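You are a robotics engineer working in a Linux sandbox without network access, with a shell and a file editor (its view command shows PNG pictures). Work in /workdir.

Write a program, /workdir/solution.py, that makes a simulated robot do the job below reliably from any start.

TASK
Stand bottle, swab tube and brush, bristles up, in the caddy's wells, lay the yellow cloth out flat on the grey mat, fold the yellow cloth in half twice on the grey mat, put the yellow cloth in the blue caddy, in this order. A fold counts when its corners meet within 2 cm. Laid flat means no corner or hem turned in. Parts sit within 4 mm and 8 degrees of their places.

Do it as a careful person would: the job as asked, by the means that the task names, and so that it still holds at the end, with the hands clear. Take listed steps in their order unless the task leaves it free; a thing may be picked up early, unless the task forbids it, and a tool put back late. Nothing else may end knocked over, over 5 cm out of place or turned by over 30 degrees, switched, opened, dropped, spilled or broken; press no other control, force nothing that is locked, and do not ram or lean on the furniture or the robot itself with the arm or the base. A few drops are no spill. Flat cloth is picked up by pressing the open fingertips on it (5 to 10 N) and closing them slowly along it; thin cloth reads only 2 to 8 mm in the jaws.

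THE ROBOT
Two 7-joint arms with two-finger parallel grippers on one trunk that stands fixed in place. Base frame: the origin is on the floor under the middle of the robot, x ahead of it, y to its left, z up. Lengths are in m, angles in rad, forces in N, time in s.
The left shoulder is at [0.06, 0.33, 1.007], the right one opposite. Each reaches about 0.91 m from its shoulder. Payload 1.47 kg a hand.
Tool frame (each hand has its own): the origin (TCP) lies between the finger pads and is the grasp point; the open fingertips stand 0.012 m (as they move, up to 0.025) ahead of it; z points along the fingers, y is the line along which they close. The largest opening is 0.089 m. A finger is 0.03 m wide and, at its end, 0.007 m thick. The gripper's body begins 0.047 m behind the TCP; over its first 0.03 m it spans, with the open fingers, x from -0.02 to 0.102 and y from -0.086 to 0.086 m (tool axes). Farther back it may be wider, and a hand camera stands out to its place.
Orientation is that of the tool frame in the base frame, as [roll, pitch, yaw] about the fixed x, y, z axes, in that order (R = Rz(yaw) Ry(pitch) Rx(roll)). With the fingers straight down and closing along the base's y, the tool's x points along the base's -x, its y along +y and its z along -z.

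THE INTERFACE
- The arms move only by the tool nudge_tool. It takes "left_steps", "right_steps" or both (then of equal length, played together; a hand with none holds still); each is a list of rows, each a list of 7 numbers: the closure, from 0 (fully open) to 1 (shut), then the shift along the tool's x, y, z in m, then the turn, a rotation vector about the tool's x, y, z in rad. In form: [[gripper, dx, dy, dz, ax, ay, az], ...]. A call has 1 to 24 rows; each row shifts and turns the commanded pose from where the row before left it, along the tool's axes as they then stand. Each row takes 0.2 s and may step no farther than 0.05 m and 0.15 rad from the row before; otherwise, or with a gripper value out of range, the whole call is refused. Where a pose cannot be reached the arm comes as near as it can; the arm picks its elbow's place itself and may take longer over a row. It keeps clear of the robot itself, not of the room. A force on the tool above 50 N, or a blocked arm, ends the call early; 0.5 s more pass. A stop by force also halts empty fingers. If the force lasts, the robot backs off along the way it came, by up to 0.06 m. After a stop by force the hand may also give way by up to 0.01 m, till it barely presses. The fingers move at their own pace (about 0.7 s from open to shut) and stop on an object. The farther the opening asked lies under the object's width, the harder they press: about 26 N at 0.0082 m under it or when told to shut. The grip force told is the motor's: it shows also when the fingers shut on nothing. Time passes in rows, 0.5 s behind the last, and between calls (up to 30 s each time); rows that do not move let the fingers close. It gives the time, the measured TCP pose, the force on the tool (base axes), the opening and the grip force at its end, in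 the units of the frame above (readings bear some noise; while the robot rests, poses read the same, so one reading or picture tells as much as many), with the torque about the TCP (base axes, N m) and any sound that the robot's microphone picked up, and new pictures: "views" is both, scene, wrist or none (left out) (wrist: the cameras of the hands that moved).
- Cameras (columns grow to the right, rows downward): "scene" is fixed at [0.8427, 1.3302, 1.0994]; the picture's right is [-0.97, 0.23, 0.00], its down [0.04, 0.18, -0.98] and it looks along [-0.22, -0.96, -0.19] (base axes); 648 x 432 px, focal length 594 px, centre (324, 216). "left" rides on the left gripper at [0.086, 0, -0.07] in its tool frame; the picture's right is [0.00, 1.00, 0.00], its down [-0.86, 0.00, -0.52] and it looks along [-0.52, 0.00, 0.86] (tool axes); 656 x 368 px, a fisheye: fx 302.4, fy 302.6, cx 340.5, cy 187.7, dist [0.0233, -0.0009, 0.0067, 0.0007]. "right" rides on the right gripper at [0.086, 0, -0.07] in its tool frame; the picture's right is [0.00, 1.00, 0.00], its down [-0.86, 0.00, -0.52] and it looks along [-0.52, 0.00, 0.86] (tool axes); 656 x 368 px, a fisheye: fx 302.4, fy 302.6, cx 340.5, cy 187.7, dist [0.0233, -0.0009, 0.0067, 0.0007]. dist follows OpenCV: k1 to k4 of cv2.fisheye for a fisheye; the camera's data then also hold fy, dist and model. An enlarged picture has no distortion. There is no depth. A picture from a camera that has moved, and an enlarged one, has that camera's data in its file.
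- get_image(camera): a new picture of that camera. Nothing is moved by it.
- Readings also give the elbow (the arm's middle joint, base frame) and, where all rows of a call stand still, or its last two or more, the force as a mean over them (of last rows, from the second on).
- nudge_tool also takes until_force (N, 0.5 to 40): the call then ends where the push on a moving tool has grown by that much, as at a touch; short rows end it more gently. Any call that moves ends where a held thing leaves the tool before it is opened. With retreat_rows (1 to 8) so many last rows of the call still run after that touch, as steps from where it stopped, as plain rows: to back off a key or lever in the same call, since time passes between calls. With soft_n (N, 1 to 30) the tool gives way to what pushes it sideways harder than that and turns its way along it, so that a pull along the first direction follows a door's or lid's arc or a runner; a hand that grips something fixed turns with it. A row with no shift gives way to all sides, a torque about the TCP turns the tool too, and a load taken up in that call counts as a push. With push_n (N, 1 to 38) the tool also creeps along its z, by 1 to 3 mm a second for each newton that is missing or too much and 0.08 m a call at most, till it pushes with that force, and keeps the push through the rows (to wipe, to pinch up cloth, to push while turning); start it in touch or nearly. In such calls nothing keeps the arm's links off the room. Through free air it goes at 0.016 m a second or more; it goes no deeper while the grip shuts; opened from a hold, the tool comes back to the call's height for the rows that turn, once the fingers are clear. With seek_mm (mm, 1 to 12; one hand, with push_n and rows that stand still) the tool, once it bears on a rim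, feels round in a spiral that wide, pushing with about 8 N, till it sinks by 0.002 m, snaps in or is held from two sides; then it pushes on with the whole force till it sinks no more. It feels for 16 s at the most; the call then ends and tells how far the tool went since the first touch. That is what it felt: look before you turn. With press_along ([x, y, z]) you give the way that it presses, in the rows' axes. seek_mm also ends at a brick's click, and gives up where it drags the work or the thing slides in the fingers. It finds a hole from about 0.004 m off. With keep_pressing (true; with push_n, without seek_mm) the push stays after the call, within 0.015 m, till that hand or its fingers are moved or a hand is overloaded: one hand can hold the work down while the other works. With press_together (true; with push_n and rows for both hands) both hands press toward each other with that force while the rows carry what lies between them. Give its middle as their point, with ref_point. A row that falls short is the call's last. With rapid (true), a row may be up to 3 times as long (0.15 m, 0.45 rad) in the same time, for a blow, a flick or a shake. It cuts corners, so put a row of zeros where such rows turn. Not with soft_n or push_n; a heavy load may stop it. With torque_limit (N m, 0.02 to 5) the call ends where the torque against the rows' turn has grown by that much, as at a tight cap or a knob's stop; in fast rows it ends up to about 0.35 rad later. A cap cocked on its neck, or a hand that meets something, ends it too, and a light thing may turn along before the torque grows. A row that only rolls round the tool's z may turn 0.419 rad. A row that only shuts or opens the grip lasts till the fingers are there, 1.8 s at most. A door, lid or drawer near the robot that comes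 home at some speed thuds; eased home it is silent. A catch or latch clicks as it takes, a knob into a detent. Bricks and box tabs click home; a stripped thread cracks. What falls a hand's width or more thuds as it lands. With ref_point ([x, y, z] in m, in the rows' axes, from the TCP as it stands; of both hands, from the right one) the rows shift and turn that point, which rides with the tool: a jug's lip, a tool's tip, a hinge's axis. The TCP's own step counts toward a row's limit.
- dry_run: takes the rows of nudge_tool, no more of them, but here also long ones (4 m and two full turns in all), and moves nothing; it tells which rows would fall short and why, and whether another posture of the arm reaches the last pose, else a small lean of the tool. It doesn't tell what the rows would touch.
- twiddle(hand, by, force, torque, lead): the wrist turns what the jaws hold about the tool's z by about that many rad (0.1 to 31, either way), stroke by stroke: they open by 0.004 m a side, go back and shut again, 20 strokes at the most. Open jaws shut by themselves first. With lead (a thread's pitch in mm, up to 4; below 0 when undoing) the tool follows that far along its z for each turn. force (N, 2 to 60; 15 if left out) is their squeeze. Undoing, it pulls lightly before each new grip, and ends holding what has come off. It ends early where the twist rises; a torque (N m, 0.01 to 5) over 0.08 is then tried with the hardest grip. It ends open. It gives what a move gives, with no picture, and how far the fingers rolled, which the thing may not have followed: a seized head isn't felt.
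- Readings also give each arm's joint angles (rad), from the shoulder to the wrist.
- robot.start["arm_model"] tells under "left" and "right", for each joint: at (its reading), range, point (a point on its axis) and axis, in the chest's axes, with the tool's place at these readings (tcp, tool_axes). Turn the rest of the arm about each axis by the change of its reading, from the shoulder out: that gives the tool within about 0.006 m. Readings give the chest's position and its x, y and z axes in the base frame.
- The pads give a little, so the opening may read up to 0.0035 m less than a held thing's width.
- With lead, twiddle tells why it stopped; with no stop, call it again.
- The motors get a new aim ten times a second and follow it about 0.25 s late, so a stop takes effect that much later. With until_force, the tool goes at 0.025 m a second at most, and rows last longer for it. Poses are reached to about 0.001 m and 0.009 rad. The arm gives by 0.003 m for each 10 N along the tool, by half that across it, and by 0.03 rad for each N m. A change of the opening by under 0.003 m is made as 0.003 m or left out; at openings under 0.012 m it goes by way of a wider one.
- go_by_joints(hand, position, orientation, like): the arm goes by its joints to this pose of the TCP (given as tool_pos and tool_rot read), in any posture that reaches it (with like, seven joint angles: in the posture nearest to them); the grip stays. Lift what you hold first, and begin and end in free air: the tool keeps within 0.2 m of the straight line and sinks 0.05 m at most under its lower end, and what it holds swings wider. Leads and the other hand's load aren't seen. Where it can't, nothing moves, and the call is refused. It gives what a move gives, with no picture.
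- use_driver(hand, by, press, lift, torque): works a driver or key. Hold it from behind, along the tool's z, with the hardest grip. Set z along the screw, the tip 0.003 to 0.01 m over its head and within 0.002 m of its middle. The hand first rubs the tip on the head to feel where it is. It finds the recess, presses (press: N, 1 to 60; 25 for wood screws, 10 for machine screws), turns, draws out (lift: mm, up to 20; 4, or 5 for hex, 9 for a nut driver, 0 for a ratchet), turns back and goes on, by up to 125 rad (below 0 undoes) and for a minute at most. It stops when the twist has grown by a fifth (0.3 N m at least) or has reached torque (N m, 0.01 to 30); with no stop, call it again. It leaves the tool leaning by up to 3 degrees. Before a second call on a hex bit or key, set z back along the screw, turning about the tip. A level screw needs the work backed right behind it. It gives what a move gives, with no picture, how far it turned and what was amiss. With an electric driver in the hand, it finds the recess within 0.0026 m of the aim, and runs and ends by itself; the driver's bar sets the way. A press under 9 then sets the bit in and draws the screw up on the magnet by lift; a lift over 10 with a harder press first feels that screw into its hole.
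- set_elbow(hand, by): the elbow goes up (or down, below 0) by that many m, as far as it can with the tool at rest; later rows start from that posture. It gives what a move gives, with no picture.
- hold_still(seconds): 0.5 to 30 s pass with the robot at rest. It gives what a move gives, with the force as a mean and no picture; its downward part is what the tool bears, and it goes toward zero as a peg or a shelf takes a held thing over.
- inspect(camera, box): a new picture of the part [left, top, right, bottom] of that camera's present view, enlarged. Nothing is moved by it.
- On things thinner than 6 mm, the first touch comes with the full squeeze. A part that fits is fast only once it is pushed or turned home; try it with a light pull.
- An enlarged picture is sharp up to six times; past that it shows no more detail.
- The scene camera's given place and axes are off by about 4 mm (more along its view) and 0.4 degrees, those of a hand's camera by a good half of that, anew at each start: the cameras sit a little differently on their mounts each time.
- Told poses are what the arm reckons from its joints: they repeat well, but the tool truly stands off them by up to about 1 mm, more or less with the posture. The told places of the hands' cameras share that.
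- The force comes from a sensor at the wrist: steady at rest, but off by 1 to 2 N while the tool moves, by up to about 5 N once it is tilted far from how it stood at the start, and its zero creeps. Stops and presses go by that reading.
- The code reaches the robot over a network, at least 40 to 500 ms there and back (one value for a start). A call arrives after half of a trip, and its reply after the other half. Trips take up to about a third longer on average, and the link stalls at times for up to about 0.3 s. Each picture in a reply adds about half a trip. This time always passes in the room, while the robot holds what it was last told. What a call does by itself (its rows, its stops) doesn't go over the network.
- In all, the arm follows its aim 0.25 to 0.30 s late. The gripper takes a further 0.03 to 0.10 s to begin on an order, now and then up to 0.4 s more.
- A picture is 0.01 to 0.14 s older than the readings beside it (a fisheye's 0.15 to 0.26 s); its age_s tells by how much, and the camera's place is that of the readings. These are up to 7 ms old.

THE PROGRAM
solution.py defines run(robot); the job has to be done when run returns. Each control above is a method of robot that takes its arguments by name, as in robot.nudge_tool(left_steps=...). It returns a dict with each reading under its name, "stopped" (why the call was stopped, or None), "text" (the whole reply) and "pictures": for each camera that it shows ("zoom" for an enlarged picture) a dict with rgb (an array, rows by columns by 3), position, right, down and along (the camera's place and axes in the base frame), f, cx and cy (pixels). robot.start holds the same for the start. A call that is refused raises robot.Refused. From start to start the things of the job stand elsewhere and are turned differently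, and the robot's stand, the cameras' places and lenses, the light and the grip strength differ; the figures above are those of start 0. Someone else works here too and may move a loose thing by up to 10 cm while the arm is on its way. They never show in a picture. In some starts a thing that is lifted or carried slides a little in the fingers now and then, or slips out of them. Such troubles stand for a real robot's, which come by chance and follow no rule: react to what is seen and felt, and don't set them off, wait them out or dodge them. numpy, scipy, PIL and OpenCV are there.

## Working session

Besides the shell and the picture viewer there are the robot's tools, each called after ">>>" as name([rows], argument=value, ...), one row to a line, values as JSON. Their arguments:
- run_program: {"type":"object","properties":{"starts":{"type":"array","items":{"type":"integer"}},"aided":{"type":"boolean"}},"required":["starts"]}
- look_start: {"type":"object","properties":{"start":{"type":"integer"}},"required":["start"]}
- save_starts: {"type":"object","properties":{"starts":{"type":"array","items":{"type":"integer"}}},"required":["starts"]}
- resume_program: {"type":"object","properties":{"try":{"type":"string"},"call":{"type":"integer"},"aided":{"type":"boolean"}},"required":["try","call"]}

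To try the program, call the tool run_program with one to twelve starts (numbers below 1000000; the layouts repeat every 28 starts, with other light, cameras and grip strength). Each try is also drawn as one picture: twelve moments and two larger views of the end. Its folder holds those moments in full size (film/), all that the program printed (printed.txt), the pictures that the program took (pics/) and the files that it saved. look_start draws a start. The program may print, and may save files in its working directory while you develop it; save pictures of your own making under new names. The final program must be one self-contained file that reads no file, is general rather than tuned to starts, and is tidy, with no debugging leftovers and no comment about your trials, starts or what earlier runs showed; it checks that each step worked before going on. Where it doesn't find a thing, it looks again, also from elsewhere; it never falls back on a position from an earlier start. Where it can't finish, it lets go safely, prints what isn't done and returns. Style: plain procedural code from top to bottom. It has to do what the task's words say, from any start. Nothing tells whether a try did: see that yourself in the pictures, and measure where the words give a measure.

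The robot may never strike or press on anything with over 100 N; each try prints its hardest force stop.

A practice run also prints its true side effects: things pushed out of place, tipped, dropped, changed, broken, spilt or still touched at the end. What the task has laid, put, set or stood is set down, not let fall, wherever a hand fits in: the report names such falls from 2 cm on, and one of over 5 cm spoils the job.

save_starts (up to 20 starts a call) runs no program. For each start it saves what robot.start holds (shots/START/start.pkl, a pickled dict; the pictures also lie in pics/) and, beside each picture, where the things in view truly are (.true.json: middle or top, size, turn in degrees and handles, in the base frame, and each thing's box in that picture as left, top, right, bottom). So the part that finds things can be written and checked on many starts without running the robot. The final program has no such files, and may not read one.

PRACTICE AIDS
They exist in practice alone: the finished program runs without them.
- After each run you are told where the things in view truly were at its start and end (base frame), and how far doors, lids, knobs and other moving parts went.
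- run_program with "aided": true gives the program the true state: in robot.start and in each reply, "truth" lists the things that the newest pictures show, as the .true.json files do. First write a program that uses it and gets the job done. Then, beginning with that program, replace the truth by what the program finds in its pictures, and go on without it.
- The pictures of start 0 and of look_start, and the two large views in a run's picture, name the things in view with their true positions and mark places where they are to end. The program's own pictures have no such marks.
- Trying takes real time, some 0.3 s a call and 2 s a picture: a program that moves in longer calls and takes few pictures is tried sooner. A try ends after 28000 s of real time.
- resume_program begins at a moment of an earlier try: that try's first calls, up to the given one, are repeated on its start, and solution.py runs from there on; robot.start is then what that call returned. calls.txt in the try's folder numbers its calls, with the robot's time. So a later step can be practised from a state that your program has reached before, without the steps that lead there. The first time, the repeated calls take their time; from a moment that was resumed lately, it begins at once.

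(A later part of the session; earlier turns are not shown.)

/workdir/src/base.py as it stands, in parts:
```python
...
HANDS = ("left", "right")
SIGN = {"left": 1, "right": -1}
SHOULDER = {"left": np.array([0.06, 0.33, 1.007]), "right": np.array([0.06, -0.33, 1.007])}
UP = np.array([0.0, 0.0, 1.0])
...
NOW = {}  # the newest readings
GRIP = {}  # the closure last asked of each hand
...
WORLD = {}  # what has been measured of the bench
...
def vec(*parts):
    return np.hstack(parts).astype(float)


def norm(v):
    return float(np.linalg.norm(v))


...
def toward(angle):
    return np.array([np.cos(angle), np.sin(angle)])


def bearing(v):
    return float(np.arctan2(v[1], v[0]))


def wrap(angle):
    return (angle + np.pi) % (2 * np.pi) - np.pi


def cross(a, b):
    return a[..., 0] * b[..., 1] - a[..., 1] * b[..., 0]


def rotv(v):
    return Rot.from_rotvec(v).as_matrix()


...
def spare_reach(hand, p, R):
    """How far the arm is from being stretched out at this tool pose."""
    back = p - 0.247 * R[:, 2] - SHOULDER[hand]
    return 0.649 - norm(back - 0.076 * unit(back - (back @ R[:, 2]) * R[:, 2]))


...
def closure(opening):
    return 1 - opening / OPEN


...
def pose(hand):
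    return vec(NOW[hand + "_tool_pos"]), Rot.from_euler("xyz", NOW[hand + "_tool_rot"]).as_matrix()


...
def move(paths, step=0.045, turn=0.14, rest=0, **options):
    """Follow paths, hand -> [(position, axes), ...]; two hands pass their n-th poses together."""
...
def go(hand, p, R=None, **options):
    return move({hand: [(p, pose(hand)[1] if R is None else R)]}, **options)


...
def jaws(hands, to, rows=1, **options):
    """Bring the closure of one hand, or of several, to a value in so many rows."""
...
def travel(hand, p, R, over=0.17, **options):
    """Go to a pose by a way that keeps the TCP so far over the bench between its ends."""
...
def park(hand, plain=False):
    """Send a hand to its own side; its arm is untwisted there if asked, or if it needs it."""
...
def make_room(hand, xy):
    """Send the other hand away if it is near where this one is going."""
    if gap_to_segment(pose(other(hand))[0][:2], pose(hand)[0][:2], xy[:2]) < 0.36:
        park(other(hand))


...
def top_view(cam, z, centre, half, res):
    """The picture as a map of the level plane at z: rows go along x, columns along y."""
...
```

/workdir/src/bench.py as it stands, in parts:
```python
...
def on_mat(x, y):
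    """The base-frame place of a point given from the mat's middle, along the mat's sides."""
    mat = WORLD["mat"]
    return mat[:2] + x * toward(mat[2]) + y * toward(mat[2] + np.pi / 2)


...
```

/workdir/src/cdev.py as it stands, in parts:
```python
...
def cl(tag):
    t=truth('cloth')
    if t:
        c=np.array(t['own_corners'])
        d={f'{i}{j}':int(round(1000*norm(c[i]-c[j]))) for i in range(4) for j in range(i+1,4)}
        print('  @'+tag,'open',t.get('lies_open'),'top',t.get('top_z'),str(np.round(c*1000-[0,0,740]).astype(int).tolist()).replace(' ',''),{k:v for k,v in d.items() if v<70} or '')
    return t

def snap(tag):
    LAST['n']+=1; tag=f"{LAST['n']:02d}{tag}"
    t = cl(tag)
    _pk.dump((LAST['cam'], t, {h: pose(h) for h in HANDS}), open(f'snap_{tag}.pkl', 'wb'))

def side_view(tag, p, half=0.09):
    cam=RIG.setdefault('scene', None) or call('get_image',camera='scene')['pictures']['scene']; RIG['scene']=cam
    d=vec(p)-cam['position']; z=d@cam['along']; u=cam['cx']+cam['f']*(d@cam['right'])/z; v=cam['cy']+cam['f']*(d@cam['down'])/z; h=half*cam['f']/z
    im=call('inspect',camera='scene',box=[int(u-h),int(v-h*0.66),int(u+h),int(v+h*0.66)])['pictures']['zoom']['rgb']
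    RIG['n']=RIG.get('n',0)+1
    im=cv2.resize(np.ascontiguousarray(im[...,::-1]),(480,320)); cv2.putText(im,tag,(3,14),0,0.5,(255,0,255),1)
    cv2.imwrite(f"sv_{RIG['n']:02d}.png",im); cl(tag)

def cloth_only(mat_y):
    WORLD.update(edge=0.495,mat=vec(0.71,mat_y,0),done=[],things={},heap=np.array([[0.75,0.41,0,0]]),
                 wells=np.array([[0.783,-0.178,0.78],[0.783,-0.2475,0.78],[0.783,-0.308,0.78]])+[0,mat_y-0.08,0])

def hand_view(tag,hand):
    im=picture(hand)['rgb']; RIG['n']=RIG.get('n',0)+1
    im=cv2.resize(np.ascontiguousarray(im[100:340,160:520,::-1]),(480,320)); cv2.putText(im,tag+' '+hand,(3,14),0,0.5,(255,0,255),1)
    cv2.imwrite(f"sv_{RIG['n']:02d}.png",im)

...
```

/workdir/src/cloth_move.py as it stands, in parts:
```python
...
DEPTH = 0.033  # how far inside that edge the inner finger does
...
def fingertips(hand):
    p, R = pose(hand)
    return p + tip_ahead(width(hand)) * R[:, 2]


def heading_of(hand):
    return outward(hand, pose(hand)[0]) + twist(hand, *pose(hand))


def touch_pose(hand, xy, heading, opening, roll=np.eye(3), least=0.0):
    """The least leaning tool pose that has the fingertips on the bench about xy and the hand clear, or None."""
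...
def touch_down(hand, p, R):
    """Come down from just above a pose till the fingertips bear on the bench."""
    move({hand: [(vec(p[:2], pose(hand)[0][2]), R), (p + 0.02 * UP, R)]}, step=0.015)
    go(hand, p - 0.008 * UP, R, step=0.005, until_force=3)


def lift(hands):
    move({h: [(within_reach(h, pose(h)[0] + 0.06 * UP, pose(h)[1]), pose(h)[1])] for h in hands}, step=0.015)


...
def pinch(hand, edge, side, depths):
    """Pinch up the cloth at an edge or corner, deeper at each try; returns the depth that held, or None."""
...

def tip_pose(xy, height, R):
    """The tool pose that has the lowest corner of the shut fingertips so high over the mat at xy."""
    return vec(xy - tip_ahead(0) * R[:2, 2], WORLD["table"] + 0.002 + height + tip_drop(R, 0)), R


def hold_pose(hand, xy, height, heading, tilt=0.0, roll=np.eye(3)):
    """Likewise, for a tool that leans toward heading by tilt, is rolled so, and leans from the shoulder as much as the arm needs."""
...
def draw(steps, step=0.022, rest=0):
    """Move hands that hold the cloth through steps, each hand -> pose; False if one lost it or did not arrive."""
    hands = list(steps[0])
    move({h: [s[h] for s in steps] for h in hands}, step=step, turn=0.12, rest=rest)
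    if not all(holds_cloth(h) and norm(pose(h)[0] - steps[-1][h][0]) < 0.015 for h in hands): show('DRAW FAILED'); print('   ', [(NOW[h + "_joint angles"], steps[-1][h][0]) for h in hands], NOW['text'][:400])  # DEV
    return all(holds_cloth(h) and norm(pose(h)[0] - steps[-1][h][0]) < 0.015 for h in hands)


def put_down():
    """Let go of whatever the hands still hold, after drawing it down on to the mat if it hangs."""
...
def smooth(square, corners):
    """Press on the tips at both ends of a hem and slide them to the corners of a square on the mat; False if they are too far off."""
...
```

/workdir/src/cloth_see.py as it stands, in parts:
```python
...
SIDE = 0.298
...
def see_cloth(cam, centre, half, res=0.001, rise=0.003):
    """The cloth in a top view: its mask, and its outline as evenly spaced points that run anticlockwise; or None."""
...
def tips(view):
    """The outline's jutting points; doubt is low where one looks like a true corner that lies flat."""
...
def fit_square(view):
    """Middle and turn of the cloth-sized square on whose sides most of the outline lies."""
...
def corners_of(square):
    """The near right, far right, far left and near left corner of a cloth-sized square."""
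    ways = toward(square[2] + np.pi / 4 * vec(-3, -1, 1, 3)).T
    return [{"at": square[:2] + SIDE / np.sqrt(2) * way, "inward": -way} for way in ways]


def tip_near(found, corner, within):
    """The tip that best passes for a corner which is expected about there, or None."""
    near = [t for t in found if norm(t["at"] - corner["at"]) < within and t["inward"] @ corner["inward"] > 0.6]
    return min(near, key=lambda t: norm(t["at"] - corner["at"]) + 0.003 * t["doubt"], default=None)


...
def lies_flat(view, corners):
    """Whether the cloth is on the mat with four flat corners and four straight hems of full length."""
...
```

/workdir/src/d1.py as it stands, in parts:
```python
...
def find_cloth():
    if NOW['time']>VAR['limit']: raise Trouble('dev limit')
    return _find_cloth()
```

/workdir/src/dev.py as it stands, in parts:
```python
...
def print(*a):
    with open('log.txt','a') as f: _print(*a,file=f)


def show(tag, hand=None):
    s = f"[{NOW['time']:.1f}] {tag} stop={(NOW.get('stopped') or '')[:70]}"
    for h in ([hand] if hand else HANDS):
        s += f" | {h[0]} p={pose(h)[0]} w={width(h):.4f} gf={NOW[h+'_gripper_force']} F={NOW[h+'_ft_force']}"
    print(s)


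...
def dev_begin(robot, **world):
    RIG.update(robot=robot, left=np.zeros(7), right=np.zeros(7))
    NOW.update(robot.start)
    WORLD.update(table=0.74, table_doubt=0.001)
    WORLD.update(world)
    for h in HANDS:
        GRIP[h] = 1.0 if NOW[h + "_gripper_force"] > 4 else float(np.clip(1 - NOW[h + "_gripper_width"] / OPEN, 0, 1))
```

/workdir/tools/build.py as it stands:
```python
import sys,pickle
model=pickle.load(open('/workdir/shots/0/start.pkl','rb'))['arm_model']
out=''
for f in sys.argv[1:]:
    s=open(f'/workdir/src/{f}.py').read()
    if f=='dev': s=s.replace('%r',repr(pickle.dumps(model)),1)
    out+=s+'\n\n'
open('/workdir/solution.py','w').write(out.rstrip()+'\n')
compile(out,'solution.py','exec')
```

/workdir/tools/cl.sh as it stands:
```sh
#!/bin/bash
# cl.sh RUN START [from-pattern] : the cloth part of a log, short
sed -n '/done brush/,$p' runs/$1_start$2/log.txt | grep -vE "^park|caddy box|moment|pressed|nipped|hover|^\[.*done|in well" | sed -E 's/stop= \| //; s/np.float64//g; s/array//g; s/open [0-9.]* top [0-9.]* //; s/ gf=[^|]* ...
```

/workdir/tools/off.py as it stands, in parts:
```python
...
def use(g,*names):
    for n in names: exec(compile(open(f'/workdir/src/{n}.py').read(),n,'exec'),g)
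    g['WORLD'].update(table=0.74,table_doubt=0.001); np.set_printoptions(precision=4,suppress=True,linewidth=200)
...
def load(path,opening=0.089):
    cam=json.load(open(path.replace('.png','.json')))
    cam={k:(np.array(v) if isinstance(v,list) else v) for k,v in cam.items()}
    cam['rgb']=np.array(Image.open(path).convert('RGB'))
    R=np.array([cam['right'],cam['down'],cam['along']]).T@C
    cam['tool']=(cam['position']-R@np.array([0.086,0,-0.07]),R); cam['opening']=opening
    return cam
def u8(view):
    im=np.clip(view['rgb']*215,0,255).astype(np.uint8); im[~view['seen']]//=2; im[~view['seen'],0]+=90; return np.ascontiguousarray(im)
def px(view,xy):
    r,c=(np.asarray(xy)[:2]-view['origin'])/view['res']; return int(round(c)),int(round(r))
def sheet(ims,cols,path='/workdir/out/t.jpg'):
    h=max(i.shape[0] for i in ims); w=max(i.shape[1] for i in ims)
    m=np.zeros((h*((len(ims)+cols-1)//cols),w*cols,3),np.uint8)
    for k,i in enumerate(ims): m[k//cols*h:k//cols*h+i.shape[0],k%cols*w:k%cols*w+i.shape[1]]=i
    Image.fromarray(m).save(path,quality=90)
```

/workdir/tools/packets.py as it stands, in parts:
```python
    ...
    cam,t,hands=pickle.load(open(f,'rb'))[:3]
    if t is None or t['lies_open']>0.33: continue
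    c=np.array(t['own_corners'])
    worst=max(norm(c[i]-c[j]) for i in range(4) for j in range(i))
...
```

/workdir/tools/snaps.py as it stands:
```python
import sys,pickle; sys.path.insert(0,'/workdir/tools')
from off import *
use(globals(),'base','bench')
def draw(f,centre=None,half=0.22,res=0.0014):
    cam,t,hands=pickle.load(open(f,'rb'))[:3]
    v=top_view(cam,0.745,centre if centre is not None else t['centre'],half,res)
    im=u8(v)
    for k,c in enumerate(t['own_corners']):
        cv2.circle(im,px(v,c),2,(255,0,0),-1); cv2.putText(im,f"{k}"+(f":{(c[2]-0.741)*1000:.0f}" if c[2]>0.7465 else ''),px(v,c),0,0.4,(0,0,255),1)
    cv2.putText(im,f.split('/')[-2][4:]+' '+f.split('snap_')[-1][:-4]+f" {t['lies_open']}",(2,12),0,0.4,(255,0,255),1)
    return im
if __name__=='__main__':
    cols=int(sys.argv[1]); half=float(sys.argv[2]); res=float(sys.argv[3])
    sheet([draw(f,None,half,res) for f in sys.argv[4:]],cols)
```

View /workdir/out/t.jpg

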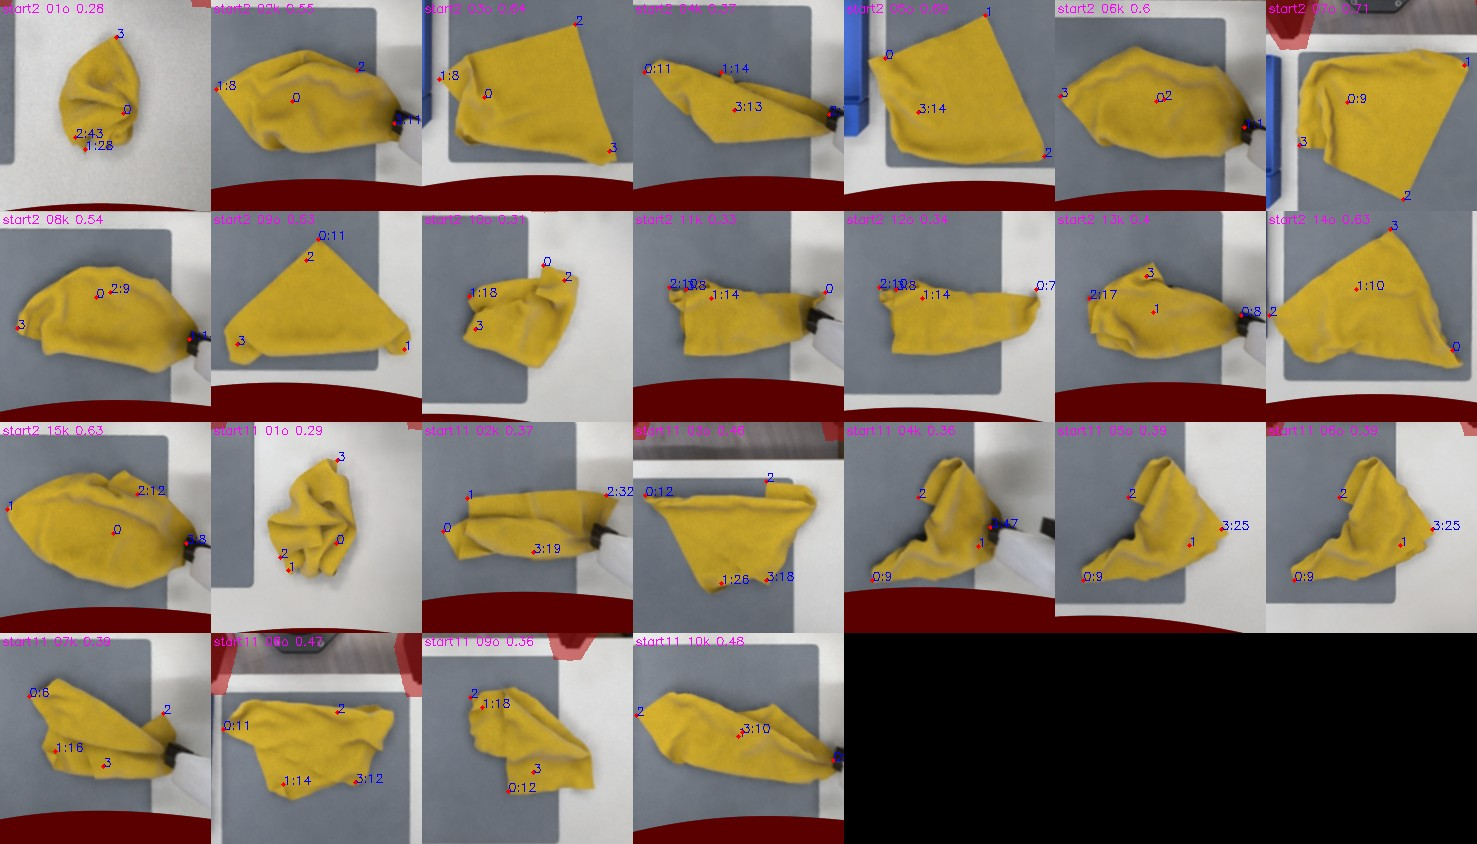

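```bash
cd /workdir && cat > tools/f3.py <<'EOF'
import sys,re,glob,numpy as np
# per second fold: top corners minus bottom corners (dx,dy,z) at each stage
for f in sorted(glob.glob(f'/workdir/runs/{sys.argv[1]}_*/log.txt'),key=lambda f:int(f.split('start')[1].split('/')[0])):
    L=open(f).read().splitlines(); out=None; last=None
    for l in L:
        m=re.search(r'@(\w+|in tray) open.*?(\[\[.*\]\])',l)
        if 'down l' in l or 'down stop' in l: out+=' w'+'/'.join(str(round(float(x)*1e3,1)) for x in re.findall(r'w=([0-9.]+)',l))
        if not m: continue
        c=np.array(eval(m.group(2)))
        if m.group(1)=='down':
            top=np.argsort(last[:,1])[:2]; bot=np.argsort(last[:,1])[2:]; y0=last[bot,1].mean()
            if out: print(out)
            out=f.split('/')[-2]+' '+(re.search(r"'short': ([0-9.]+)",L[0]) or [0,''])[1]; n=0
        if out and n<7:
            b=c[bot].mean(0); n+=1
            if m.group(1) not in ('down','in tray'): out+=f" |{m.group(1)[:3]} b{b[1]-y0:+.0f} "*1 if b[1]>0 and abs(b[1]-y0)<60 else f" |{m.group(1)[:3]} "
            if m.group(1) not in ('down','in tray'): out+=' '.join(f"{c[k,0]-b[0]:.0f},{c[k,1]-b[1]:.0f},{c[k,2]}" for k in top)
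            elif m.group(1)=='down': out+=f" b{b[1]-y0:+.0f}"
        last=c
    if out: print(out)
EOF
python3 tools/f3.py 059; for s in 4 6 0; do grep -B7 -m1 "@down" runs/059_start$s/log.txt | grep -E "pressed|nipped" | sed 's/stop= | //' | cut -c1-110; done
```

```text
[422.2] pressed r p=[ 0.5731 -0.0512  0.7682] w=0.0384 gf=0.5 F=[-3.8, -0.3, 6.2]
[424.4] nipped l p=[ 0.6872 -0.0391  0.7699] w=0.0063 gf=3.7 F=[-2.7, -3.1, 8.0]
[424.4] nipped r p=[ 0.5761 -0.0351  0.7683] w=0.0027 gf=21.1 F=[1.3, -2.7, 6.2]
[825.4] pressed r p=[ 0.5734 -0.0547  0.7684] w=0.0387 gf=1.8 F=[-4.9, -2.0, 8.7]
[827.8] nipped l p=[ 0.6891 -0.0413  0.7699] w=0.0069 gf=5.8 F=[0.7, -3.8, 6.6]
[827.8] nipped r p=[ 0.5761 -0.0369  0.7688] w=0.0063 gf=5.4 F=[0.4, -3.1, 6.2]
[427.7] pressed r p=[ 0.569  -0.056   0.7683] w=0.0385 gf=0.7 F=[-4.7, -0.3, 6.9]
[430.0] nipped l p=[ 0.6855 -0.0402  0.769 ] w=0.0067 gf=8.4 F=[-0.2, -2.5, 6.5]
[430.0] nipped r p=[ 0.572  -0.0403  0.7688] w=0.0067 gf=8.8 F=[0.3, -2.9, 5.0]Traceback (most recent call last):
  File "/workdir/tools/f3.py", line 7, in <module>
    if 'down l' in l or 'down stop' in l: out+=' w'+'/'.join(str(round(float(x)*1e3,1)) for x in re.findall(r'w=([0-9.]+)',l))
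                                          ^^^^^^^^^^^^^^^^^^^^^^^^^^^^^^^^^^^^^^^^^^^^^^^^^^^^^^^^^^^^^^^^^^^^^^^^^^^^^^^^^^^^
TypeError: unsupported operand type(s) for +=: 'NoneType' and 'str'
```

```bash
cd /workdir && sed -i "s/if 'down l' in l or 'down stop' in l:/if out and '] down' in l:/" tools/f3.py && python3 tools/f3.py 059; python3 tools/f3.py 058; python3 tools/snaps.py 7 0.11 0.001 $(for s in 0 3 7 8 9 10; do ls runs/059_start$s/snap_*o.pkl | tail -2; done) runs/059_start4/snap_05o.pkl runs/059_start4/snap_06o.pkl
```

```text
059_start0 0.012 b-6 w6.0/4.5 |fol b+8 -10,3,19 -6,6,19 |pat b+8 -10,3,18 -6,7,19 |pat b+7 -10,6,14 -7,11,15 |06o b+7 -10,6,14 -7,11,15 |07o -8,5,16 -8,8,16
059_start3 0.016 b-8 w4.7/2.7 |fol b+6 -6,-0,22 -4,12,19 |pat b+6 -6,2,22 -4,14,19 |pat b+6 -6,2,22 -4,14,19 |08o b+6 -6,2,22 -4,14,19 |09o -4,2,23 -7,6,24
059_start4 0.016 b-4 w2.7/2.7 |fol b+4 -102,-154,24 -8,-14,19 |pat b+5 -100,-134,24 -12,18,17 |pat b+5 -98,-133,23 -12,18,17 |06o b+5 -98,-133,23 -12,18,17 |07o -81,116,14 -47,144,1 |08k b-6 -118,-196,8 -176,-186,3
059_start6 0.019 b-4 w2.4/2.1 |fol b-2 -7,-10,22 -135,-180,10 |pat b-2 -8,-2,24 -142,-171,9 |pat b-2 -9,6,18 -142,-170,9 |end b-2 -9,6,18 -142,-170,9
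059_start7 0.019 b-5 w5.2/4.3 |fol b+3 0,-15,23 -4,-8,23 |pat b+3 0,-15,23 -3,-5,23 |pat b+3 0,-9,14 -3,1,17 |08o b+3 0,-9,14 -3,1,17 |09o -3,-10,16 -8,0,21
059_start8 0.016 b-4 w6.5/4.3 |fol b+1 -12,19,14 -8,23,7 |pat b+1 -10,18,15 -8,24,7 |pat b+1 -11,20,12 -10,24,7 |06o b+1 -11,20,12 -10,24,7 |07o -12,20,15 -10,24,11
059_start9 0.019 b-2 w4.3/5.9 |fol b+28 -2,-14,21 -5,-4,20 |pat b+28 -2,-14,19 -5,-2,19 |pat b+28 -2,-10,15 -5,-0,16 |07o b+28 -2,-10,15 -5,-0,16 |08o -2,-9,16 -5,0,18
059_start10 0.012 b-4 w5.6/4.6 |fol b+5 -6,-8,25 -8,-4,21 |pat b+5 -6,-6,25 -8,-2,22 |pat b+5 -6,4,19 -10,8,20 |10o b+5 -6,4,19 -10,8,20 |11o -10,-2,25 -16,4,26
058_start19  b-4 w5.2/4.4 |fol b+12 0,-24,26 -0,-12,21 |pat b+11 0,-22,25 -0,-9,20 |pat b+11 4,-16,14 -0,-4,16 |02o b+11 4,-16,14 -0,-4,16 |03o 4,-22,14 0,-12,18
```

View /workdir/out/t.jpg

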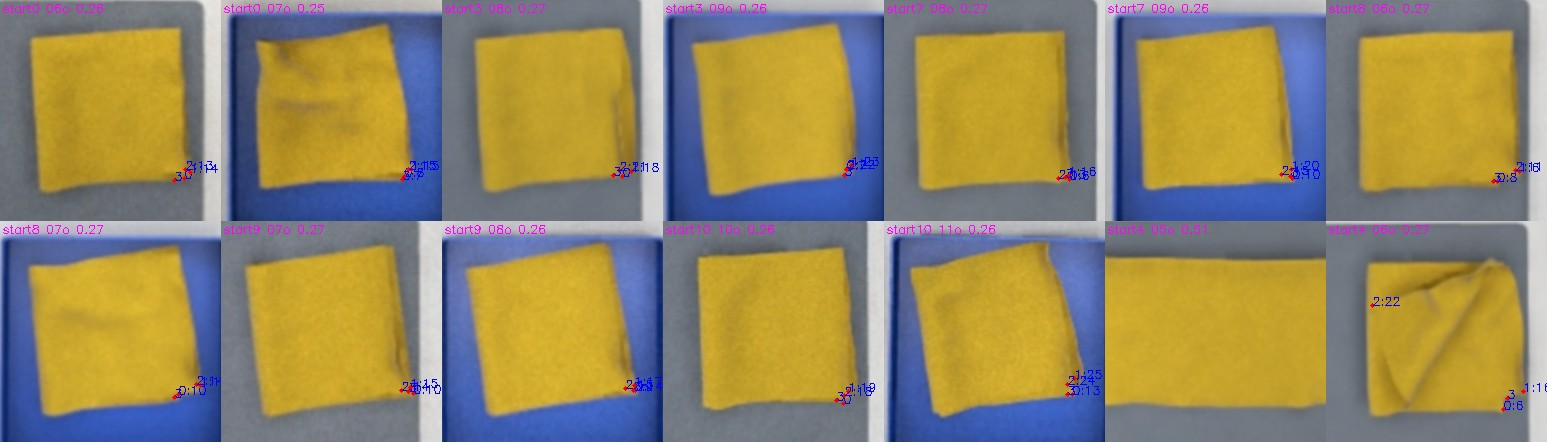

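```bash
cd /workdir && for s in 0 3 4 6 7 8 9 10; do echo "== $s"; tools/cl.sh 059 $s 200 | sed '/LOOK folds 1/,$d' | grep -E "LOOK|flat|strokes|pair|first" | sed -E 's/LOOK folds 0 area/\n/; s/ t=.*//; s/flat\? \[.*\] dent/d/; s/ skew/ s/; s/ margin/ m/; s/strokes.*/STROKE/; s/pair.*/PAIR/; s/first.*/ONE/' | tr '\n' ' ' | sed 's/  */ /g'; echo; done; grep -E " 6(0[5-9]|[12][0-9])\.[0-9] s" runs/059_start5/calls.txt | tr '\n' ';'; cat > src/c18.py <<'EOF'
def state():
    view = find_cloth(); snap('o'); square = fit_square(view)
    corners=[tip_near(view["tips"], corner, 0.07) for corner in corners_of(square)]; lies_flat(view,corners)
    return view, square, corners

def rub(hand, xy, by, heading, force):
    p,R = touch_pose(hand, xy, heading, 0.003)
    GRIP[hand] = closure(0.003)
    travel(hand, p + 0.03 * UP, R)
    touch_down(hand, p, R)
    move({hand: [(pose(hand)[0] + vec(by, 0), pose(hand)[1])]}, step=0.005, push_n=force)
    lift([hand])

def run(robot):
    dev_begin(robot); t0=_tm.time()
    cloth_only(0.08); WORLD.update(heap=np.zeros((0,4)), cloth=vec(0.7,0.08))
    view,square,corners=state()
    for force,deep,run in ((2,0.006,0.04),(5,0.006,0.04)):
        goal=corners_of(square)[3]; inward=goal['inward']
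        tip=view['line'][np.argmin(view['line']@inward)]
        park('right')
        rub('left', tip+deep*inward, run*inward, bearing(inward)+np.pi/2, force)
        hand_view('rubbed','left'); cl('rubbed')
        park('left')
        view,square,corners=state()
    print('real',_tm.time()-t0)
EOF
python3 tools/build.py base bench items cloth_see cloth_move dev cdev c18
```

```text
== 0
 0.286 ONE 0.974 d .015 s .012 m .014 [2.2, 0.8, 1.0, 6.9] STROKE 0.988 d .004 s .000 m .013 [1.2, 1.0, 0.8, 1.8] 
== 3
 0.291 ONE 0.954 d .031 s .029 m .017 [1.2, 1.3, 1.1, 6.8] STROKE 0.962 d .020 s .019 m -.013 [0.9, 1.4, 1.1, 7.3] STROKE 0.977 d .008 s .006 m .010 [0.9, 1.0, 0.8, 2.9] STROKE 0.985 d .002 s .000 m .010 [0.7, 0.9, 0.9, 1.3] 
== 4
 0.300 ONE 0.965 d .013 s .014 m .023 [3.6, 1.1, 1.0, 8.1] STROKE 0.983 d .002 s .005 m .010 [1.4, 0.9, 0.9, 1.7] 
== 6
 0.304 ONE 0.821 ONE 0.946 d .018 s .009 m .029 [6.0, 1.1, 4.2, 5.6] STROKE 0.983 d .009 s .004 m .016 [4.4, 0.9, 2.1, 3.5] STROKE 0.994 d .006 s .011 m .010 [2.0, 0.9, 2.6, 1.4] 
== 7
 0.265 ONE 0.958 d .029 s .020 m .009 [4.6, 1.7, 1.6, 6.9] STROKE 0.979 d .007 s .009 m -.002 [1.4, 0.9, 1.1, 3.5] STROKE 0.991 d .007 s .006 m .018 [1.7, 1.2, 1.5, 3.3] STROKE 0.993 d .003 s .000 m .011 [1.0, 1.0, 1.1, 1.4] 
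== 8
 0.292 ONE 0.992 d .013 s .009 m .024 [2.6, 1.3, 0.8, 6.8] STROKE 1.008 d .002 s .001 m .013 [1.2, 1.1, 0.8, 1.3] 
== 9
 0.318 ONE 0.978 d .026 s .014 m .012 [1.9, 1.2, 1.0, 5.5] STROKE 0.987 d .004 s .003 m -.008 [1.7, 0.9, 1.0, 3.3] STROKE 0.987 d .005 s .005 m .014 [1.2, 1.1, 1.1, 2.7] 
== 10
 0.303 ONE 0.892 d .039 s .017 m .017 [1.9, 3.1, 2.3, 9.5] STROKE 0.929 d .013 s .017 m .017 [1.5, 4.0, 1.6, 7.2] STROKE 0.954 d .017 s .011 m .014 [1.2, 5.0, 1.3, 1.0] STROKE 0.959 d .016 s .014 m .011 [1.0, 5.5, 1.1, 1.3] PAIR 0.968 d .009 s .017 m .022 [2.5, 2.2, 1.2, 5.7] STROKE 0.978 d .004 s .008 m .010 [1.5, 2.0, 0.9, 1.5] 
321 606.3 s nudge_tool;322 609.1 s nudge_tool;323 609.2 s get_image;324 612.0 s nudge_tool;325 613.0 s nudge_tool;326 614.9 s nudge_tool;327 617.7 s nudge_tool;328 618.7 s nudge_tool;329 620.5 s nudge_tool;330 621.8 s nudge_tool;331 623.4 s nudge_tool;332 626.1 s nudge_tool;333 629.0 s nudge_tool;334 629.1 s get_image;
```

>>> resume_program(try="059_start5", call=323, aided=true)

```text
start 5: the program ran to its end; ended at 650 s after 22 calls; force stops 0; side effects: none; picture: runs/062_start5/film.png
truly, at the start (base frame, m): flux cleaner bottle middle [0.588, 0.319, 0.79], turned -92.0 degrees; swab tube middle [0.53, 0.367, 0.784], turned 91.0 degrees; flux brush middle [0.529, 0.479, 0.747], turned 174.0 degrees; yellow cloth middle [0.767, 0.403, 0.759], its own corners [[0.784, 0.443, 0.741], [0.841, 0.381, 0.757], [0.837, 0.345, 0.767], [0.653, 0.42, 0.741]], 29% lying open; grey mat top [0.71, 0.08, 0.742], turned -90.0 degrees; blue caddy top [0.647, -0.24, 0.744], turned -90.0 degrees; blue caddy middle [0.675, -0.24, 0.76], turned -90.0 degrees
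truly, at the end (base frame, m): flux cleaner bottle middle [0.782, -0.178, 0.794], turned -133.0 degrees; swab tube middle [0.783, -0.247, 0.788], turned 40.0 degrees; flux brush middle [0.782, -0.308, 0.808], turned 49.0 degrees; yellow cloth middle [0.705, 0.095, 0.744], its own corners [[0.845, 0.252, 0.744], [0.858, -0.044, 0.748], [0.562, -0.06, 0.747], [0.598, 0.19, 0.747]], 97% lying open; grey mat top [0.71, 0.08, 0.742], turned -90.0 degrees; blue caddy top [0.647, -0.24, 0.744], turned -90.0 degrees
```

```bash
cd /workdir; grep -vE "park" runs/062_start5/log.txt | sed 's/open [0-9.]* //' | cut -c1-150; cat > tools/zoomc.py <<'EOF'
import sys,pickle; sys.path.insert(0,'/workdir/tools')
from off import *
use(globals(),'base','bench')
k=int(sys.argv[1]); ims=[]
for f in sys.argv[2:]:
    cam,t,hands=pickle.load(open(f,'rb'))[:3]
    c=np.array(t['own_corners']); v=top_view(cam,0.745,c[k],0.06,0.0005); im=u8(v)
    cv2.circle(im,px(v,c[k]),2,(255,0,0),-1); cv2.putText(im,f.split('snap_')[-1][:-4]+f' z{(c[k,2]-0.74)*1e3:.0f}',(2,12),0,0.4,(255,0,255),1); ims.append(im)
sheet(ims,6)
EOF
python3 tools/zoomc.py 3 runs/062_start5/snap_*.pkl; python3 - <<'EOF'
import cv2,numpy as np,glob
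a=cv2.imread('/workdir/out/t.jpg'); b=np.hstack([cv2.resize(cv2.imread(f),(360,240)) for f in sorted(glob.glob('/workdir/runs/062_start5/sv_*.png'))])
cv2.imwrite('/workdir/out/t.jpg',np.hstack([a[:240,:730],b]))
EOF
```

```text
  @01o top 0.752 [[845,252,4],[858,-44,8],[562,-61,7],[570,219,3]] 
   flat? [0.279  0.3    0.3001 0.2981] dent 0.0190 skew 0.0200 margin 0.0047 [0.8, 1.1, 1.8, 5.2]
  @rubbed top 0.763 [[845,252,4],[858,-44,8],[562,-61,7],[593,203,3]] 
  @02o top 0.763 [[845,252,4],[858,-44,8],[562,-61,7],[593,203,3]] 
   flat? [0.2684 0.299  0.2999 0.2763] dent 0.0231 skew 0.0435 margin 0.0055 [0.8, 1.0, 1.7, 6.3]
  @rubbed top 0.764 [[845,252,4],[858,-44,8],[562,-60,7],[598,190,7]] 
  @03o top 0.764 [[845,252,4],[858,-44,8],[562,-60,7],[598,190,7]] 
   flat? [0.2639 0.299  0.2998 0.2681] dent 0.0267 skew 0.0545 margin 0.0055 [0.8, 1.0, 1.9, 9.3]
real 80.46817994117737
```

View /workdir/out/t.jpg

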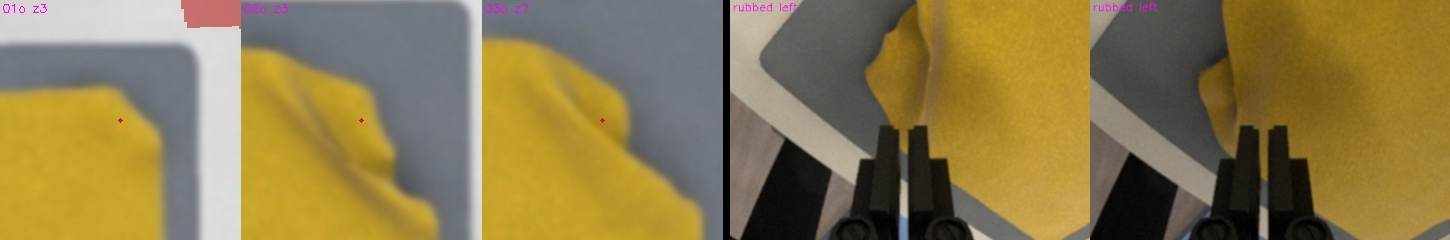

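```bash
cd /workdir && cat > src/c19.py <<'EOF'
def state():
    view = find_cloth(); snap('o'); square = fit_square(view)
    corners=[tip_near(view["tips"], corner, 0.07) for corner in corners_of(square)]; lies_flat(view,corners)
    return view, square, corners

def run(robot):
    dev_begin(robot); t0=_tm.time()
    cloth_only(0.08); WORLD.update(heap=np.zeros((0,4)), cloth=vec(0.7,0.08))
    view,square,corners=state()
    goal=corners_of(square)[3]; inward=goal['inward']; hand='left'
    park('right')
    spot=goal['at']+0.07*inward
    p,R=touch_pose(hand,spot,bearing(inward)+np.pi/2,0.03)
    GRIP[hand]=closure(0.03); travel(hand,p+0.03*UP,R); touch_down(hand,p,R)
    jaws(hand,GRIP[hand],rows=2,push_n=6); jaws(hand,1.0,rows=8,push_n=6); show('pinched',hand)
    def sv(tag): hand_view(tag,hand); side_view(tag,vec(fingertips(hand)[:2]-0.02*inward,0.775),0.07); print(fingertips(hand))
    for h in (0.025,0.045,0.08):
        draw([{hand:tip_pose(spot,h,R)}],0.01,rest=2); sv(f'up{h}')
    draw([{hand:tip_pose(spot,0.04,R)},{hand:tip_pose(spot+0.03*inward,0.032,R)}],0.006,rest=1); sv('drag')
    draw([{hand:tip_pose(spot+0.06*inward,0.015,R)}],0.006,rest=1); sv('drag2')
    print('real',_tm.time()-t0)
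EOF
python3 tools/build.py base bench items cloth_see cloth_move dev cdev c19
```

```text
(no output)
```

>>> resume_program(try="059_start5", call=323, aided=true)

```text
start 5: the program ran to its end; ended at 637 s after 24 calls; force stops 0; side effects: kit cloth is still touched; picture: runs/063_start5/film.png
truly, at the start (base frame, m): flux cleaner bottle middle [0.588, 0.319, 0.79], turned -92.0 degrees; swab tube middle [0.53, 0.367, 0.784], turned 91.0 degrees; flux brush middle [0.529, 0.479, 0.747], turned 174.0 degrees; yellow cloth middle [0.767, 0.403, 0.759], its own corners [[0.784, 0.443, 0.741], [0.841, 0.381, 0.757], [0.837, 0.345, 0.767], [0.653, 0.42, 0.741]], 29% lying open; grey mat top [0.71, 0.08, 0.742], turned -90.0 degrees; blue caddy top [0.647, -0.24, 0.744], turned -90.0 degrees; blue caddy middle [0.675, -0.24, 0.76], turned -90.0 degrees
truly, at the end (base frame, m): flux cleaner bottle middle [0.782, -0.178, 0.794], turned -133.0 degrees; swab tube middle [0.783, -0.247, 0.788], turned 40.0 degrees; flux brush middle [0.782, -0.308, 0.808], turned 49.0 degrees; yellow cloth middle [0.689, 0.11, 0.746], its own corners [[0.817, 0.274, 0.743], [0.833, -0.022, 0.748], [0.536, -0.026, 0.747], [0.625, 0.171, 0.746]], 80% lying open; grey mat top [0.71, 0.08, 0.742], turned -90.0 degrees; blue caddy top [0.647, -0.24, 0.744], turned -90.0 degrees; blue caddy middle [0.675, -0.24, 0.76], turned -90.0 degrees
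```

```bash
cd /workdir; d=$(ls -d runs/* | tail -1); grep -vE "park" $d/log.txt | sed 's/open [0-9.]* //' | cut -c1-150; python3 - <<'EOF'
import cv2,numpy as np,glob
d=sorted(glob.glob('/workdir/runs/*'))[-1]
fs=sorted(glob.glob(d+'/sv_*.png')); r=lambda f: cv2.resize(cv2.imread(f),(312,208))
cv2.imwrite('/workdir/out/t.jpg',np.vstack([np.hstack([r(f) for f in fs[k::2]]) for k in (0,1)]))
EOF
```

```text
  @01o top 0.752 [[845,252,4],[858,-44,8],[562,-61,7],[570,219,3]] 
   flat? [0.2798 0.3002 0.3006 0.2987] dent 0.0186 skew 0.0192 margin 0.0047 [0.8, 1.1, 2.2, 4.9]
[624.7] pinched stop= | l p=[0.6049 0.1916 0.7683] w=0.0020 gf=27.8 F=[-1.1, 0.2, 6.2]
  @up0.025 top 0.771 [[833,262,5],[849,-34,8],[552,-51,7],[581,211,3]] 
[0.602  0.1917 0.7636]
  @up0.045 top 0.795 [[828,265,4],[844,-31,8],[546,-44,7],[595,192,12]] 
[0.603  0.1916 0.7869]
  @up0.08 top 0.83 [[813,275,1],[833,-22,8],[536,-26,7],[599,188,47]] 
[0.6036 0.1914 0.8225]
  @drag top 0.782 [[816,274,3],[833,-22,8],[536,-26,7],[605,184,3]] 
[0.6257 0.1707 0.7735]
  @drag2 top 0.778 [[817,274,3],[833,-22,8],[536,-26,7],[625,171,6]] 
[0.6483 0.1519 0.7574]
real 80.86295294761658
```

View /workdir/out/t.jpg

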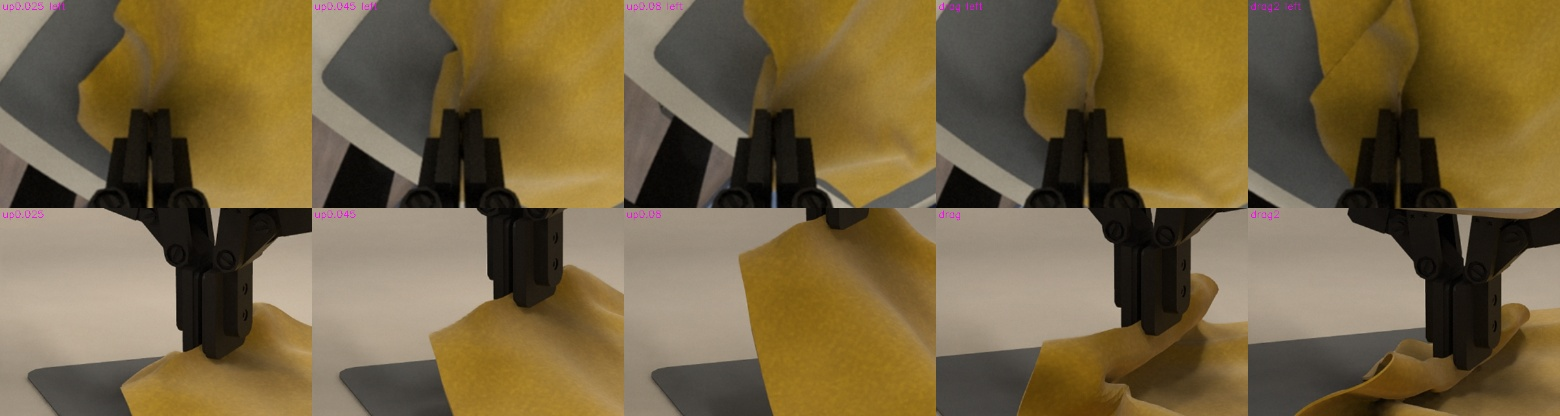

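```bash
cd /workdir && cat > tools/badc.py <<'EOF'
import sys,pickle,glob; sys.path.insert(0,'/workdir/tools')
from off import *
use(globals(),'base','bench','cloth_see')
WORLD.update(table=0.74,edge=0.495,mat=vec(0.71,0.08,0))
ims=[]
for d in sys.argv[1:]:
  fs=sorted(glob.glob(f'/workdir/runs/{d}/snap_*o.pkl'))
  for f,g in zip(fs,fs[1:]):
    cam,t,_=pickle.load(open(f,'rb'))[:3]
    if t['lies_open']<0.88: continue
    cam2,t2,_=pickle.load(open(g,'rb'))[:3]
    if t2['lies_open']<0.88: continue
    v=see_cloth(cam,np.array(t['centre'][:2]),0.3); T=tips(v); c=np.array(t['own_corners']); c2=np.array(t2['own_corners'])
    for k in range(4):
        tp=min(T,key=lambda q:norm(q['at']-c[k,:2]))
        if tp['doubt']>4.5:
            pair=[]
            for cm,cc,ff in ((cam,c,f),(cam2,c2,g)):
                w=top_view(cm,0.745,cc[k],0.045,0.0007); im=u8(w); cv2.circle(im,px(w,cc[k]),2,(255,0,0),-1)
                cv2.putText(im,d[9:]+' '+ff[-7:-5]+f' z{(cc[k,2]-0.74)*1e3:.0f}',(2,12),0,0.4,(255,0,255),1); pair.append(im)
            ims.append(np.vstack(pair))
sheet(ims,11)
EOF
python3 tools/badc.py 059_start{0,3,4,6,7,8,9,10}
```

```text
(no output)
```

View /workdir/out/t.jpg

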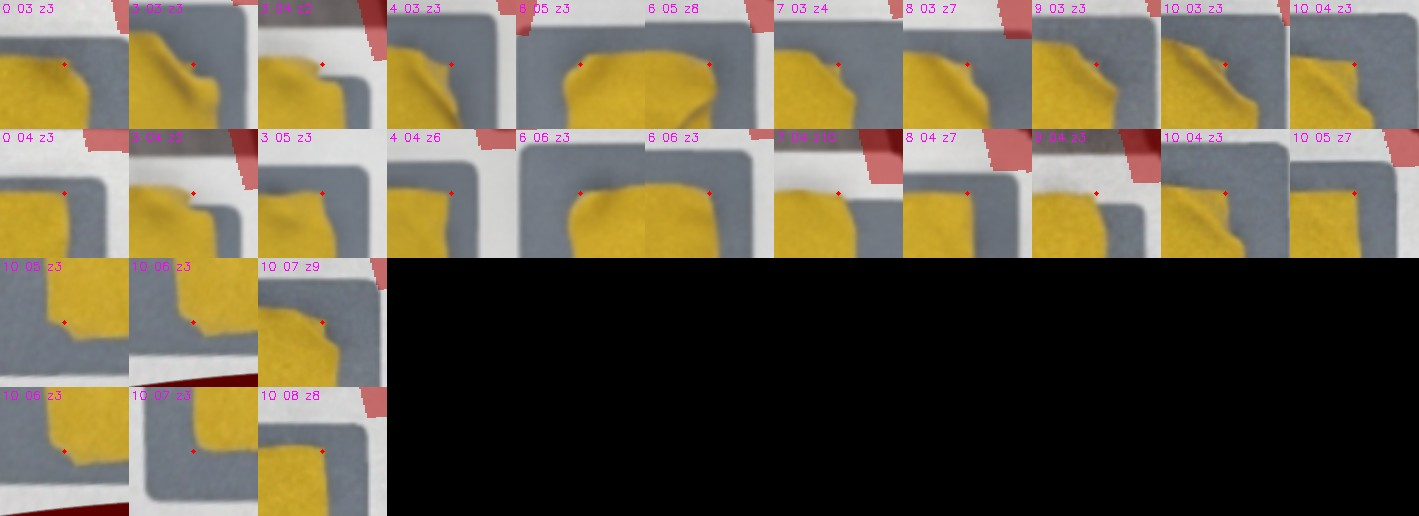

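```bash
cd /workdir && python3 - <<'EOF'
import re
s=open('src/cloth_move.py').read()
def swap(name, new):
    global s
    m=re.search(r'^def '+name+r'\(.*?(?=^def |^# -----|\Z)', s, re.S|re.M)
    assert m, name
    s=s[:m.start()]+new.strip('\n')+'\n\n\n'+s[m.end():]
swap('lay_out','''
def lay_out(away, over=False):
    """Hang the cloth taut from both hands and lay it on the mat, the held edge ending on the near side or, with away, the far side.

    With over, an edge that is held as for the far side goes to the near side, which turns the cloth over.
    """
    ahead, turn = 1 if away else -1, WORLD["mat"][2]
    middle, across = (fingertips("left") + fingertips("right"))[:2] / 2, (fingertips("left") - fingertips("right"))[:2]
    span, askew = norm(across) - 0.002, wrap(bearing(across) - turn - np.pi / 2)
    headings = {h: turn - ahead * SIGN[h] * np.pi / 4 for h in HANDS}
    twists = {h: heading_of(h) - headings[h] for h in HANDS}

    def both(xy, height, apart, share=0.0, tilt=0.0):
        half, roll = apart / 2 * toward(turn + np.pi / 2 + share * askew), rotv(vec(tilt * toward(turn - np.pi / 2), 0))
        poses = {h: hold_pose(h, xy + SIGN[h] * half, height, headings[h] + share * twists[h], 0, roll) for h in HANDS}
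        return poses if min(spare_reach(h, *poses[h]) for h in HANDS) > 0.018 else both(xy - vec(0.004, 0), height, apart, share, tilt)

    def pull():
        return (NOW["right_ft_force"][1] - NOW["left_ft_force"][1]) / 2

    WORLD["cloth"], hang = on_mat(0, 0), on_mat(-0.04, -0.01)
    rise = [both(middle + t * (hang - middle), 0.04 + 0.31 * t, span - 0.012 * np.sqrt(t), 1 - t) for t in np.linspace(0.1, 1, 6)]
    if not draw(rise, rest=3):
        return
    slack, span, widest = pull(), span - 0.012, SIDE - 0.044 if span < SIDE - 0.04 else span + 0.015
    while pull() - slack < 1.2 and span < widest:
        span += 0.006
        if not draw([both(hang, 0.35, span)], rest=3):
            return
    print(f'   span {span:.3f} pull {pull() - slack:.2f}')  # DEV
    span -= 0.004 if pull() - slack > 1.2 else 0.001
    ahead = -ahead if over else ahead
    end, aside = ahead * (SIDE / 2 - 0.023) - 0.006, np.clip(2 * (span - 0.255), 0, 0.07) - 0.004
    way = ((0.29, 0.32, 0), (0.29, 0.275, 0), (0.245, 0.23, 0), (0.16, 0.145, 0), (0.07, 0.065, 0), (-0.004, 0.02, 0), (0, 0.018, 0.002))
    laid = draw([both(on_mat(end - ahead * back, aside), max(height, 0.028 * over), span - loose, 0, over * (0.8 - back / 0.36)) for back, height, loose in way], 0.02)
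    if laid and over:
        hand_view('down', 'left'); hand_view('down', 'right')  # DEV
        withdraw()
''')
s=s.replace('''def tip_pose(''','''def withdraw():
    """Open both hands, which lean far over, and draw the fingers back out of the cloth."""
    jaws(HANDS, closure(0.034), rows=4)
    move({h: [(pose(h)[0] - 0.045 * pose(h)[1][:, 2], pose(h)[1])] for h in HANDS}, step=0.01)
    lift(HANDS)


def tip_pose(''',1)
swap('pat','''
def pat(hand, xy, way, height):
    """Sweep a curled edge outward along way, at a height over the mat, and press it flat at xy."""
    grip = next(filter(None, (touch_pose(hand, xy, bearing(way) + side * np.pi / 2, 0.003) for side in np.sign(cross(way, xy - SHOULDER[hand][:2])) * vec(1, -1))), None)
    if grip is not None:
        p, R = grip
        make_room(hand, p)
        GRIP[hand] = closure(0.003)
        travel(hand, p + vec(-0.045 * way, 0.04), R, over=0.07 if norm(pose(hand)[0] - p) < 0.15 else 0.17)
        move({hand: [(p + vec(-0.04 * way, height), R), (p + vec(-0.015 * way, height), R), (p + (height + 0.003) * UP, R)]}, step=0.006)
        go(hand, p - 0.004 * UP, R, step=0.004, until_force=4)
        lift([hand])
''')
open('src/cloth_move.py','w').write(s)
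EOF
cat > src/c20.py <<'EOF'
def state():
    view = find_cloth(); snap('o'); square = fit_square(view)
    corners=[tip_near(view["tips"], corner, 0.07) for corner in corners_of(square)]; lies_flat(view,corners)
    return view, square, corners

def run(robot):
    dev_begin(robot); t0=_tm.time()
    cloth_only(0.08); WORLD.update(heap=np.zeros((0,4)), cloth=vec(0.7,0.08))
    view,square,corners=state()
    if pinch("right", corners[1], -1, (DEPTH, 0.04, 0.052)) and pinch("left", corners[2], 1, (DEPTH, 0.04, 0.052)):
        lay_out(True,True)
    put_down()
    view,square,corners=state()
    for k,(tip,goal) in enumerate(zip(corners,corners_of(square))):
        if tip is None or tip['doubt']>2.5:
            pat('left' if k>1 else 'right', goal['at']+0.01*goal['inward'], -goal['inward'], 0.005); cl(f'pat{k}')
    view,square,corners=state()
    for _ in range(2):
        if lies_flat(view,corners): break
        smooth(square,corners); view,square,corners=state()
    print('real',_tm.time()-t0)
EOF
python3 tools/build.py base bench items cloth_see cloth_move dev cdev c20
```

```text
(no output)
```

>>> resume_program(try="059_start5", call=323, aided=true)

```text
start 5: the program ran to its end; ended at 764 s after 80 calls; force stops 0; side effects: none; picture: runs/064_start5/film.png
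truly, at the start (base frame, m): flux cleaner bottle middle [0.588, 0.319, 0.79], turned -92.0 degrees; swab tube middle [0.53, 0.367, 0.784], turned 91.0 degrees; flux brush middle [0.529, 0.479, 0.747], turned 174.0 degrees; yellow cloth middle [0.767, 0.403, 0.759], its own corners [[0.784, 0.443, 0.741], [0.841, 0.381, 0.757], [0.837, 0.345, 0.767], [0.653, 0.42, 0.741]], 29% lying open; grey mat top [0.71, 0.08, 0.742], turned -90.0 degrees; blue caddy top [0.647, -0.24, 0.744], turned -90.0 degrees; blue caddy middle [0.675, -0.24, 0.76], turned -90.0 degrees
truly, at the end (base frame, m): flux cleaner bottle middle [0.783, -0.177, 0.794], turned -138.0 degrees; swab tube middle [0.783, -0.247, 0.788], turned 40.0 degrees; flux brush middle [0.782, -0.308, 0.808], turned 49.0 degrees; yellow cloth middle [0.725, 0.106, 0.743], its own corners [[0.658, 0.242, 0.745], [0.638, -0.03, 0.752], [0.86, -0.05, 0.743], [0.857, 0.233, 0.757]], 86% lying open; grey mat top [0.71, 0.08, 0.742], turned -90.0 degrees; blue caddy top [0.647, -0.24, 0.744], turned -90.0 degrees
```

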